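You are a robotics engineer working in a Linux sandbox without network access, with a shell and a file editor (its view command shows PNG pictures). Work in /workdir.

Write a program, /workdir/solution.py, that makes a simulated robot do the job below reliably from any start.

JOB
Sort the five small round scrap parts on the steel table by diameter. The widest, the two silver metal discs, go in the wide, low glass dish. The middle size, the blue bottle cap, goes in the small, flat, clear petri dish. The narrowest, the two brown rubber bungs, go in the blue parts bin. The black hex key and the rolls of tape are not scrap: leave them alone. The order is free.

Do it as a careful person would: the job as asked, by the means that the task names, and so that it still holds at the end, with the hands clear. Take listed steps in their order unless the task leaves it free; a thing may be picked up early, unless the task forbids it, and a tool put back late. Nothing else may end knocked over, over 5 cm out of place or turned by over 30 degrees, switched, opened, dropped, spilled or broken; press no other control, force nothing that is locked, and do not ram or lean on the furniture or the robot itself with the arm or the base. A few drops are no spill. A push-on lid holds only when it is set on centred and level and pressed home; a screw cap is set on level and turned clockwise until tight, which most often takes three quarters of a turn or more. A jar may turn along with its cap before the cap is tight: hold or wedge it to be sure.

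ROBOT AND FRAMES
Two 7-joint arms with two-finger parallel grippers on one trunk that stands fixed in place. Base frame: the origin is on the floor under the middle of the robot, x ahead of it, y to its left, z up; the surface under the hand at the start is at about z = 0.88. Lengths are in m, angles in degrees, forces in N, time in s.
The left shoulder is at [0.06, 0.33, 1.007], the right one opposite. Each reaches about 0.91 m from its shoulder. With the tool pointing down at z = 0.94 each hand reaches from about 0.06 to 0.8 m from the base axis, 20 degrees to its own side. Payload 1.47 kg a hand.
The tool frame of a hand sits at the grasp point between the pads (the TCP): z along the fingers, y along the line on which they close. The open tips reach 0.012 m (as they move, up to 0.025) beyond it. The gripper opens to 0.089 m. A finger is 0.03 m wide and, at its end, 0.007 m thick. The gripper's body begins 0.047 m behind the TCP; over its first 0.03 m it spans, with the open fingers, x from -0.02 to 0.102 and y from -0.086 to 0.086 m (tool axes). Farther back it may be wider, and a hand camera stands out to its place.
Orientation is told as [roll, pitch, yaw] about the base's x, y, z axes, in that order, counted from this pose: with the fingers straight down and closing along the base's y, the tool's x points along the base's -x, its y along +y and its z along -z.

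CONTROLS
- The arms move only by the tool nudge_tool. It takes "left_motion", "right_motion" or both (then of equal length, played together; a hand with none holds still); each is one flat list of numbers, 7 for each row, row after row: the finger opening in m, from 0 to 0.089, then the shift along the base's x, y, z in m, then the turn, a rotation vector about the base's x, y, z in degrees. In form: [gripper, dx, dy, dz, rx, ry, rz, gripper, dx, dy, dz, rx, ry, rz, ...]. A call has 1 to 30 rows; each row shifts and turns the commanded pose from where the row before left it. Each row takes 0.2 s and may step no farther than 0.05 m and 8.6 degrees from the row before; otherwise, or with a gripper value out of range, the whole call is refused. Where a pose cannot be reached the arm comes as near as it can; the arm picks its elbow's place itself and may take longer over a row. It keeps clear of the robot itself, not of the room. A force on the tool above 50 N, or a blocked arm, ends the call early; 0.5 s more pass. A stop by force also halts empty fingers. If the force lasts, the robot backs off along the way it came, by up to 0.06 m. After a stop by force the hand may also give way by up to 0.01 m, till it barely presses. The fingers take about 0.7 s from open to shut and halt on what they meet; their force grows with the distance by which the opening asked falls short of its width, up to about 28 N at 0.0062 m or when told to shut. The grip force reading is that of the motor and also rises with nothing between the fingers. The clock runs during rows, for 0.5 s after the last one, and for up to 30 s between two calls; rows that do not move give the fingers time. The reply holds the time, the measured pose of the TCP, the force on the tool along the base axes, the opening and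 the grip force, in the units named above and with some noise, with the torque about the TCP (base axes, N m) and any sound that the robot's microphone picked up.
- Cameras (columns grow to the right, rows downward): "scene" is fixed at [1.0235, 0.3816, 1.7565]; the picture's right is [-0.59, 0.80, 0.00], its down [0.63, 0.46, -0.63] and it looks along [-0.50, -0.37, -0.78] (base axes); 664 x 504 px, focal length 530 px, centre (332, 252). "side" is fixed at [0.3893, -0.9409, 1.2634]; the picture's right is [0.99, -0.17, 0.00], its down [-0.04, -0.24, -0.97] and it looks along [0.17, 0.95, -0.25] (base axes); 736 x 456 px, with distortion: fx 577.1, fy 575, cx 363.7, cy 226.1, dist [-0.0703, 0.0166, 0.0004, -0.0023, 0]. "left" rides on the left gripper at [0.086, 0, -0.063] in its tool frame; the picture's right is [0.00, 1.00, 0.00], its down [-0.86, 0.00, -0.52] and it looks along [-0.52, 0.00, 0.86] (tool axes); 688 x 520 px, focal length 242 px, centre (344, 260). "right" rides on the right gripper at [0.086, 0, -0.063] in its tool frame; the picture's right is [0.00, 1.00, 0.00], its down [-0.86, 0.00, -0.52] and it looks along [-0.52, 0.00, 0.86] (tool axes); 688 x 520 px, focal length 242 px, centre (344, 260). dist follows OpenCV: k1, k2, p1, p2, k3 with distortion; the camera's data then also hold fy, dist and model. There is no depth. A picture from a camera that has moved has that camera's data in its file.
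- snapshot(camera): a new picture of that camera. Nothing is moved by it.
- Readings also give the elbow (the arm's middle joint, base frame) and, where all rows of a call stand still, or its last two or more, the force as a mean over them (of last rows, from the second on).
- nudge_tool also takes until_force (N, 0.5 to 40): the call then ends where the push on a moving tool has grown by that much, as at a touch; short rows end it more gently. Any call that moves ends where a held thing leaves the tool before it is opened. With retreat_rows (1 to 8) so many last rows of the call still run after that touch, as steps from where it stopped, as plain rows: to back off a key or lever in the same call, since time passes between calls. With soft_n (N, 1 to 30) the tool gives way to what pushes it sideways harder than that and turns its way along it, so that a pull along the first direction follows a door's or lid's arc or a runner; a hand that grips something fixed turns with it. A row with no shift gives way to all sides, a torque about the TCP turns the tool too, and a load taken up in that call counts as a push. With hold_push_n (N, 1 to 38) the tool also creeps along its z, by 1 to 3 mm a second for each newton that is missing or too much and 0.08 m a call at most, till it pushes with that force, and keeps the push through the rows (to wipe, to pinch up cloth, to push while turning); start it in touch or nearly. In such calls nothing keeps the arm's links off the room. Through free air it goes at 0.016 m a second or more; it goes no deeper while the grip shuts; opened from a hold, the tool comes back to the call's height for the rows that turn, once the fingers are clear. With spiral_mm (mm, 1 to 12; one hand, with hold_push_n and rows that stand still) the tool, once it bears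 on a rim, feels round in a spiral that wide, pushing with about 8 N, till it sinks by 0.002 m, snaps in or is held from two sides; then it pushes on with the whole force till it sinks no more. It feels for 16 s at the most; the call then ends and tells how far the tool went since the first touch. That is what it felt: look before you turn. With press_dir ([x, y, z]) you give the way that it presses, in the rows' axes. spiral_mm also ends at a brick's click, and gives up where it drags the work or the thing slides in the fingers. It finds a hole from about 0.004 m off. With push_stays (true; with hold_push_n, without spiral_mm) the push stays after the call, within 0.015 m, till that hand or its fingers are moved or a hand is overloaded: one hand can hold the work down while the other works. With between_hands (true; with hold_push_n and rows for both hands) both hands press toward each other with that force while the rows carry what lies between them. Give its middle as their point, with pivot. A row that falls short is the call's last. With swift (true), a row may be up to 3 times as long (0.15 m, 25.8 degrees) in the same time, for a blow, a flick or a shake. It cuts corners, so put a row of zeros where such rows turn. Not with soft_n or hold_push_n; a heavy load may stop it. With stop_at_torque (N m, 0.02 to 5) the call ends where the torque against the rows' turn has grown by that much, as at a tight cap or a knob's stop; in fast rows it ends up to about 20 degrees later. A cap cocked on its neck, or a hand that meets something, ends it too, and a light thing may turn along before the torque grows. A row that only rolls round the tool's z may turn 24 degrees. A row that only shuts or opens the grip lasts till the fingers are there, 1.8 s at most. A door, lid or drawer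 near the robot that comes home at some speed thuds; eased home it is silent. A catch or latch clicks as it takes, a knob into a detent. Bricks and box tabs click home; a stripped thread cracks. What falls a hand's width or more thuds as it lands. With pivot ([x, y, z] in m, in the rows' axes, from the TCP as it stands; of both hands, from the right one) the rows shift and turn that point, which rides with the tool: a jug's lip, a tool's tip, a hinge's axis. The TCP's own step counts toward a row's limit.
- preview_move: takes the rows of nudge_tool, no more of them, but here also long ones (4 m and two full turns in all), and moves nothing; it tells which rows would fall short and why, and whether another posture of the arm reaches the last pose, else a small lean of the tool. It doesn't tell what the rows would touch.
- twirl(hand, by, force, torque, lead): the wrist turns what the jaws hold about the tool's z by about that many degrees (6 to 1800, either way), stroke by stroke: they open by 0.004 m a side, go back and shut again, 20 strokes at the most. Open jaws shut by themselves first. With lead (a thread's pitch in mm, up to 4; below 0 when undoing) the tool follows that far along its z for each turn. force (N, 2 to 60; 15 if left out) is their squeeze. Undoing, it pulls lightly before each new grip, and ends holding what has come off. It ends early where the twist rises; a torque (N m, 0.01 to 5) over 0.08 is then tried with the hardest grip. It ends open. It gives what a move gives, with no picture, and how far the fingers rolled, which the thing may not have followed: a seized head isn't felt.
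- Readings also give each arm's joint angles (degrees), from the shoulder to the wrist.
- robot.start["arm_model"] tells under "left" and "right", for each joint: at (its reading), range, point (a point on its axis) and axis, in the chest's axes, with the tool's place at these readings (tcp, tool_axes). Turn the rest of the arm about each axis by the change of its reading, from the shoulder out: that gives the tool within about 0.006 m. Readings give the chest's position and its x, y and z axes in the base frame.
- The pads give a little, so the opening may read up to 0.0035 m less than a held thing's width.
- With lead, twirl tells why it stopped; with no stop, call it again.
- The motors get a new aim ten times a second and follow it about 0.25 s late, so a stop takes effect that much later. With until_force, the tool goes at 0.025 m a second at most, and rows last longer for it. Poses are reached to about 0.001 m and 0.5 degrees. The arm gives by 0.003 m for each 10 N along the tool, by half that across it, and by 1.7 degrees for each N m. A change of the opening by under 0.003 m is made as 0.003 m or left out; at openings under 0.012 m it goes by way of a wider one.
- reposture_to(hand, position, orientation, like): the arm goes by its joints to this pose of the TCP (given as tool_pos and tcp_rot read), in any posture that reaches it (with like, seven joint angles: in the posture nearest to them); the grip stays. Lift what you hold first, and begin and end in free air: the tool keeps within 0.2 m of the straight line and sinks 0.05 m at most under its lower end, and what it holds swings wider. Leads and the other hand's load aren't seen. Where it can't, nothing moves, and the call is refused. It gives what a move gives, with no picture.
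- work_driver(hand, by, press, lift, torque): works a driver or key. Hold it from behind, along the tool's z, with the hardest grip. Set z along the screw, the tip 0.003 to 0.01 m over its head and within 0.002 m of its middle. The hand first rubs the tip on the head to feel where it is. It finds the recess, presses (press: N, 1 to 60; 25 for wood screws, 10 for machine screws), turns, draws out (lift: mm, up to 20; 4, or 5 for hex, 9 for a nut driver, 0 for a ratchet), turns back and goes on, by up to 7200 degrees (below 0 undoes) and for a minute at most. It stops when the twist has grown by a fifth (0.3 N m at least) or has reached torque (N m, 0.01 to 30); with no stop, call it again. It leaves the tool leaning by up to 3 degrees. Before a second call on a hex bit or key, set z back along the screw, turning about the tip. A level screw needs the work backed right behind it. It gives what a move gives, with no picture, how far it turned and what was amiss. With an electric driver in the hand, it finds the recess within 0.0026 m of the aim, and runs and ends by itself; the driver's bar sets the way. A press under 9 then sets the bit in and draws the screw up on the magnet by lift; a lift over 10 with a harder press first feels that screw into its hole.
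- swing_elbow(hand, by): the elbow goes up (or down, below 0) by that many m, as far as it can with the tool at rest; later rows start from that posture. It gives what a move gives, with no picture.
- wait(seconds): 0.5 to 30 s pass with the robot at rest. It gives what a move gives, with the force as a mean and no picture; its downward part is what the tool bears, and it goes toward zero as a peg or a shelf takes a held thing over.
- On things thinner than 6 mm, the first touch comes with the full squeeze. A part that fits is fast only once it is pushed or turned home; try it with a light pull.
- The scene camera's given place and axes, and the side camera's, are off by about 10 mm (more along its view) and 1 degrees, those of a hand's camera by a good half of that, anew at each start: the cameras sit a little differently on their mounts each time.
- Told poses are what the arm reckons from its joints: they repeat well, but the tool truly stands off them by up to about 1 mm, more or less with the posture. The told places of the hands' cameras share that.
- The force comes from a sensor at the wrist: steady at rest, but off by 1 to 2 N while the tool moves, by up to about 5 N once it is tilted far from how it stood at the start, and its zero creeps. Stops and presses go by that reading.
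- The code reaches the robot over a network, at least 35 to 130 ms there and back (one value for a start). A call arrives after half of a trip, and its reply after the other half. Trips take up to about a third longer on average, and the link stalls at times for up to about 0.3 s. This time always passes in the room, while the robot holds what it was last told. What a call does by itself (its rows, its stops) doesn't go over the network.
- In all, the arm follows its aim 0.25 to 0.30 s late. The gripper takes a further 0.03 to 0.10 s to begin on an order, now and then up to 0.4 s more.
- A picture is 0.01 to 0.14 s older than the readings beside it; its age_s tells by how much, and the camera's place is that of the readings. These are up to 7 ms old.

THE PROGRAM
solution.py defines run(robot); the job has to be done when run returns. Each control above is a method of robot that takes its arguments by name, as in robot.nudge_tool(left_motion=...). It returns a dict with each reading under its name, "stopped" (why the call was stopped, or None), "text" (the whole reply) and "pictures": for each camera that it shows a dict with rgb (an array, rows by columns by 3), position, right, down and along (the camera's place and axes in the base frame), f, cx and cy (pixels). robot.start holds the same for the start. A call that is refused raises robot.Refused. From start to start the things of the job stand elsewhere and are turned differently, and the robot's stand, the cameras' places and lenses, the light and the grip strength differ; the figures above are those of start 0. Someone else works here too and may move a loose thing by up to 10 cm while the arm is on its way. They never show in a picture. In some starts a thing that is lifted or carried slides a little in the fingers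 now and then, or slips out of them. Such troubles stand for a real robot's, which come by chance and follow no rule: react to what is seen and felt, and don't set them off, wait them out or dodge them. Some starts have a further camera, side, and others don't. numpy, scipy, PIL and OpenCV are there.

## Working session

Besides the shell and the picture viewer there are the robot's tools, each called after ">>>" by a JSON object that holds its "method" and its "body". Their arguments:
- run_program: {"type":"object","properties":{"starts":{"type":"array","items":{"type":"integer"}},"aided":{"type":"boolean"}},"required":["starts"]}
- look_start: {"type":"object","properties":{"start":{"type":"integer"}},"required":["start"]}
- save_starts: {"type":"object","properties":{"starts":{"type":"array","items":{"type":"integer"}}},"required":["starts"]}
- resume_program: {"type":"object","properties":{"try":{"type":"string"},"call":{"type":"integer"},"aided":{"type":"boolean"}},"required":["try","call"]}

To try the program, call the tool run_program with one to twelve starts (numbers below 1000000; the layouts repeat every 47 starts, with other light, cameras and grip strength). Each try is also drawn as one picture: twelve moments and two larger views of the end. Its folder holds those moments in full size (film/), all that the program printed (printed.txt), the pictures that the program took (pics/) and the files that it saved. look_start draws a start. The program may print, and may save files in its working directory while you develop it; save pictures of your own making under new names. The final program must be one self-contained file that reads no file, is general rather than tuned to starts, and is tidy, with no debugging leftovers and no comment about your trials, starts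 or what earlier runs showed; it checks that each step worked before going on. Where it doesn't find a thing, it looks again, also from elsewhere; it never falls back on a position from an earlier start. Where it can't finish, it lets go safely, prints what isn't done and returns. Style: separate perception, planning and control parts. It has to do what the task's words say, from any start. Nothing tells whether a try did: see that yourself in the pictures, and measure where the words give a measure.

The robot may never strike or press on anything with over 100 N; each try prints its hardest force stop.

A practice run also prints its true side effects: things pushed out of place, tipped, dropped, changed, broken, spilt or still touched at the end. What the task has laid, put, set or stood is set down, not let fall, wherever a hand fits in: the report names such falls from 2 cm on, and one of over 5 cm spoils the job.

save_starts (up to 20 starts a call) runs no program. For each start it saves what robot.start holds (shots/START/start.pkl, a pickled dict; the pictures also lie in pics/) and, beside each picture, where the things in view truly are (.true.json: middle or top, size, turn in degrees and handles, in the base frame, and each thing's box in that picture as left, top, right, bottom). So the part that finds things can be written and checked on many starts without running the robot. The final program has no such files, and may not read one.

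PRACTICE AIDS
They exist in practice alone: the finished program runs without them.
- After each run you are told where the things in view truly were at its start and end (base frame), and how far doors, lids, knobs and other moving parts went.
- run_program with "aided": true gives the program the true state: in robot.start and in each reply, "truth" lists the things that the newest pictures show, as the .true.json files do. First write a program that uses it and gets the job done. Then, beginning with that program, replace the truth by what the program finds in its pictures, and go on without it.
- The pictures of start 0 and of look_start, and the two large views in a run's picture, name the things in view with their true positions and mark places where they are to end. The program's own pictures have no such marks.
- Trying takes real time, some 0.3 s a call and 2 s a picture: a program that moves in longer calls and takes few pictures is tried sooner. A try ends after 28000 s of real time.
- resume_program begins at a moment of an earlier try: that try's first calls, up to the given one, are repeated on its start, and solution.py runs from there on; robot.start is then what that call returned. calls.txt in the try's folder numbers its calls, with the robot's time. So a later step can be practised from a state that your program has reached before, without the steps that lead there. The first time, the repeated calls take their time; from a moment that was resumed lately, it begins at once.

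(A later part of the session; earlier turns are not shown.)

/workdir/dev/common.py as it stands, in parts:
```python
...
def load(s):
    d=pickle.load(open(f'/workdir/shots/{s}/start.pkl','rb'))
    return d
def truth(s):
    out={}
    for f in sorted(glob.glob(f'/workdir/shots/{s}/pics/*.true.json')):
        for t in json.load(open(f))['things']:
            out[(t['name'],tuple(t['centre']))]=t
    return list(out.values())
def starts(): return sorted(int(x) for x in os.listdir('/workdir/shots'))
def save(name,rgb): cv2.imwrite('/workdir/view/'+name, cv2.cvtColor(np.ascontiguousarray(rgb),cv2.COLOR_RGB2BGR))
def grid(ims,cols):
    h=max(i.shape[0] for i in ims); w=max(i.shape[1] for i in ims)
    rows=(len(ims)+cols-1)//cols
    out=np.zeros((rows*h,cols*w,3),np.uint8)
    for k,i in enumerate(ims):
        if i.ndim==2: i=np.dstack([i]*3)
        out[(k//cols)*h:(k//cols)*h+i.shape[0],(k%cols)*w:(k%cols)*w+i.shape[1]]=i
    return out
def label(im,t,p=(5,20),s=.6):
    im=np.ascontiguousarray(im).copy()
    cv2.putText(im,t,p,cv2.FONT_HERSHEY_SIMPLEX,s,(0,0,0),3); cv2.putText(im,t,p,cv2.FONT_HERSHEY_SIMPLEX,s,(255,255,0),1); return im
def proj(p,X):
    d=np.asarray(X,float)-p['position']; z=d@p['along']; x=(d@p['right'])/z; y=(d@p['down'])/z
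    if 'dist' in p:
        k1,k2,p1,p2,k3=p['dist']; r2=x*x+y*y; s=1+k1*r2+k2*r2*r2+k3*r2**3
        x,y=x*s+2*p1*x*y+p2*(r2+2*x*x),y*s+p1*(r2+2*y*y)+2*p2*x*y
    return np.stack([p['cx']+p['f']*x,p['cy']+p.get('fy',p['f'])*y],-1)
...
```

View /workdir/view/a.png

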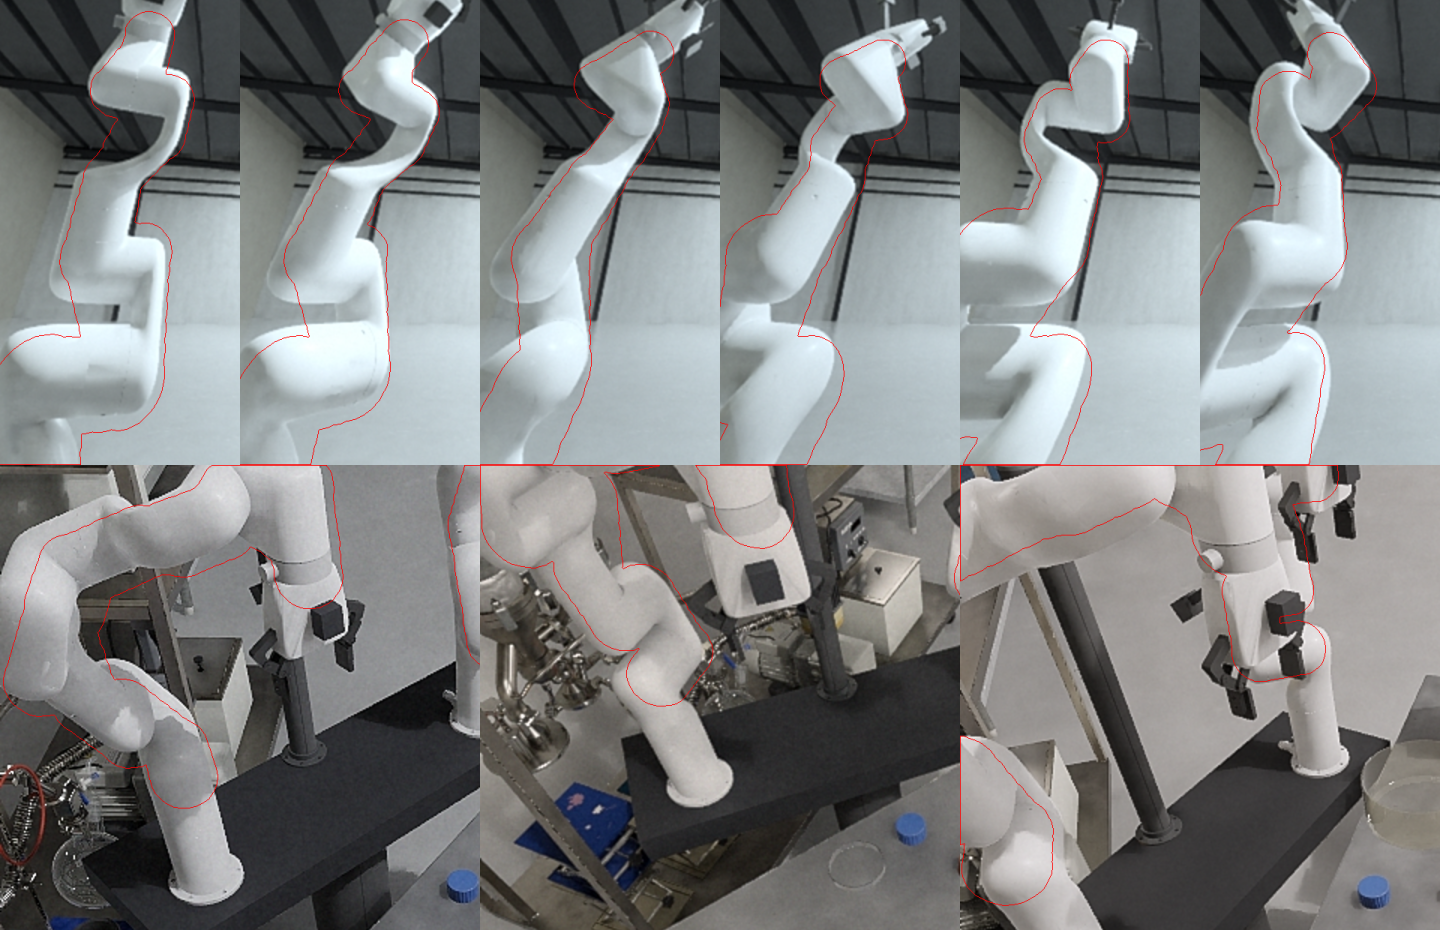

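```bash
cd /workdir/dev; python3 -c "
from common import *; from kin import *
ims=[]
for s,c in((8,'scene'),(3,'side'),(16,'scene'),(1,'right'),(15,'scene'),(5,'side')):
    p=load(s)['pictures'][c]; t=[t for t in truth(s) if t['name']=='parts bin'][0]
    u,v=proj(p,t['centre']).astype(int); im=np.pad(p['rgb'],((110,110),(110,110),(0,0)))[v+10:v+210,u:u+220]
    ims.append(cv2.resize((255*(im/255.)**.7).astype(np.uint8),None,fx=2.4,fy=2.4,interpolation=cv2.INTER_CUBIC))
save('a.png',grid(ims,3))
"
```

```text
(no output)
```

View /workdir/view/a.png

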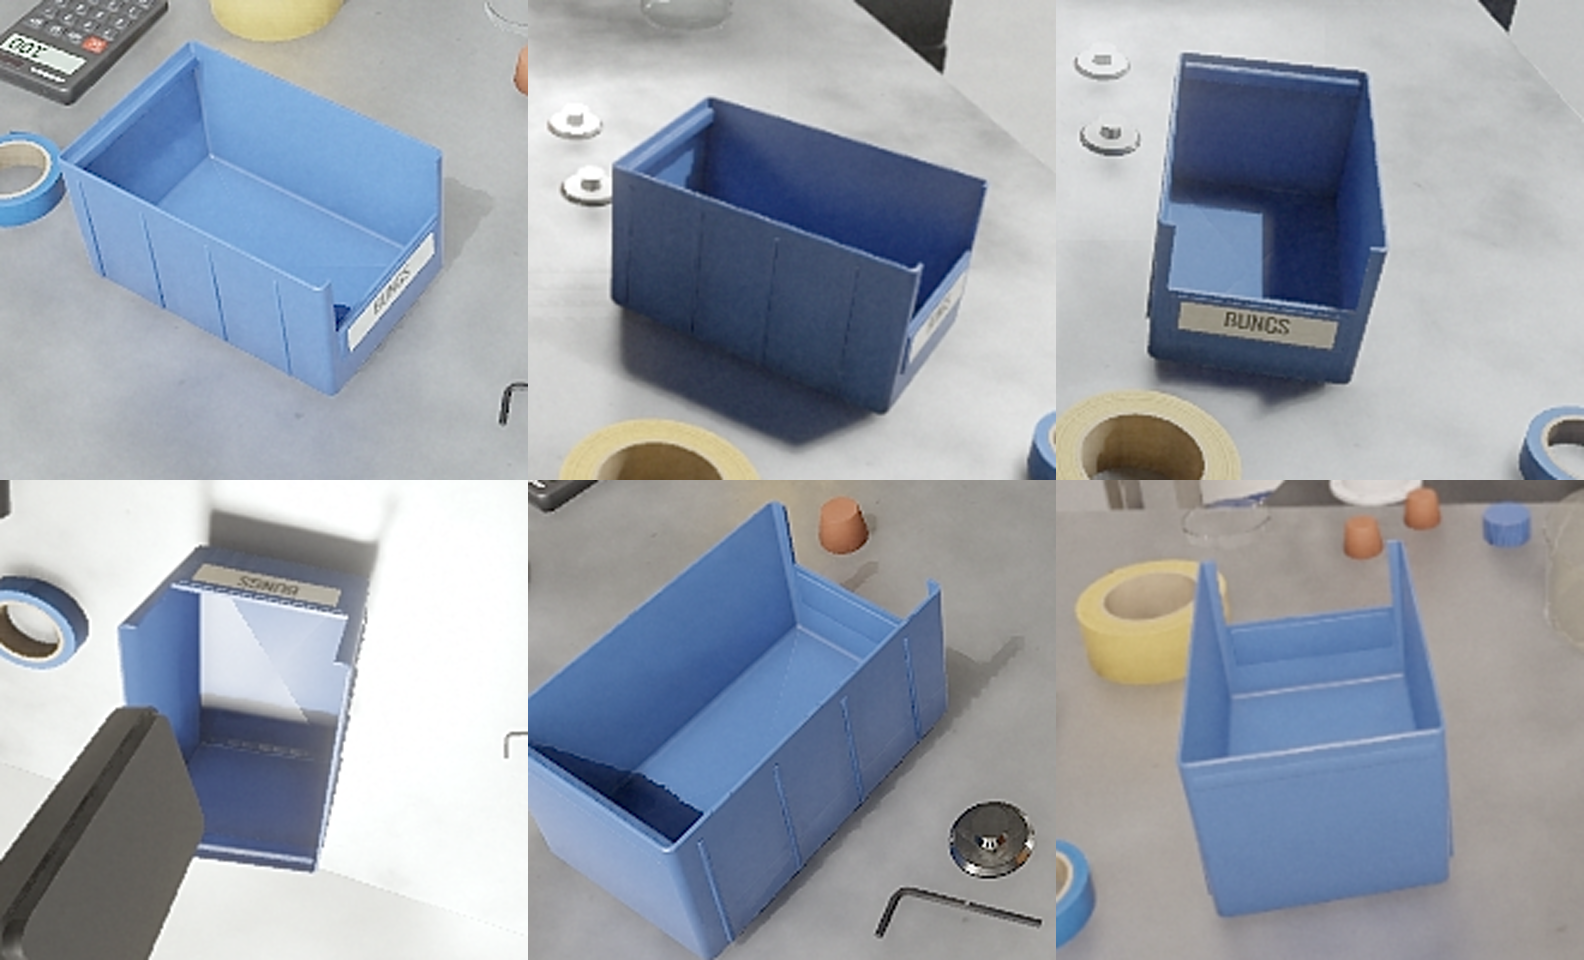

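```bash
cd /workdir/dev; cat > lay.py <<'E'
from common import *
def frame(s):
    T=truth(s); cap=[t for t in T if t['name']=='cap'][0]
    a=np.radians(cap['yaw']); R=np.array([[np.cos(a),-np.sin(a)],[np.sin(a),np.cos(a)]])
    return R,np.array(cap['centre'][:2]),cap['yaw']
if __name__=='__main__':
    im=np.full((700,1500,3),255,np.uint8); px=lambda p:(int(800+p[0]*700),int(520-p[1]*700))
    col={'blan':(0,0,0),'crys':(0,160,0),'petr':(0,200,200),'rubb':(220,80,0),'part':(0,0,255),'cap':(0,0,255)}
    other={}
    for s in starts():
        if s>46: continue
        R,o,y=frame(s)
        for t in truth(s):
            p=(np.array(t['centre'][:2])-o)@R
            if t['name'][:4] in col:
                if t['name']=='parts bin': cv2.polylines(im,[cv2.boxPoints((px(p),(105,164),-(t['yaw']-y))).astype(np.int32)],True,(170,170,255))
                else: cv2.circle(im,px(p),int(t['size'][0]*350),col[t['name'][:4]])
            else: other.setdefault(t['name'],set()).add((*p.round(2).tolist(),str(t.get('size')),t.get('yaw',0)-y))
        for sh,c in(((.06,.33),(255,0,255)),((.06,-.33),(120,0,120))): cv2.circle(im,px((np.array(sh)-o)@R),5,c,-1)
    for k,v in other.items():
        print(k,v); p=list(v)[0]; im=label(im,k,px(p),.5); cv2.circle(im,px(p),4,(255,0,0),-1)
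    save('a.png',im)
E
python3 lay.py
```

```text
lab wipes box {(-0.33, 0.36, '[0.173, 0.12, 0.343]', -11.0)}
masking tape roll {(0.35, 0.0, '[0.12, 0.12, 0.048]', 0.0), (0.34, 0.0, '[0.12, 0.12, 0.048]', 0.0)}
grey spray bottle trigger {(-0.38, 0.52, 'None', 45.0)}
grey spray bottle {(-0.41, 0.52, '[0.101, 0.086, 0.309]', -10.0)}
large glass jar {(-0.57, 0.66, '[0.12, 0.114, 0.29]', 0.0)}
```

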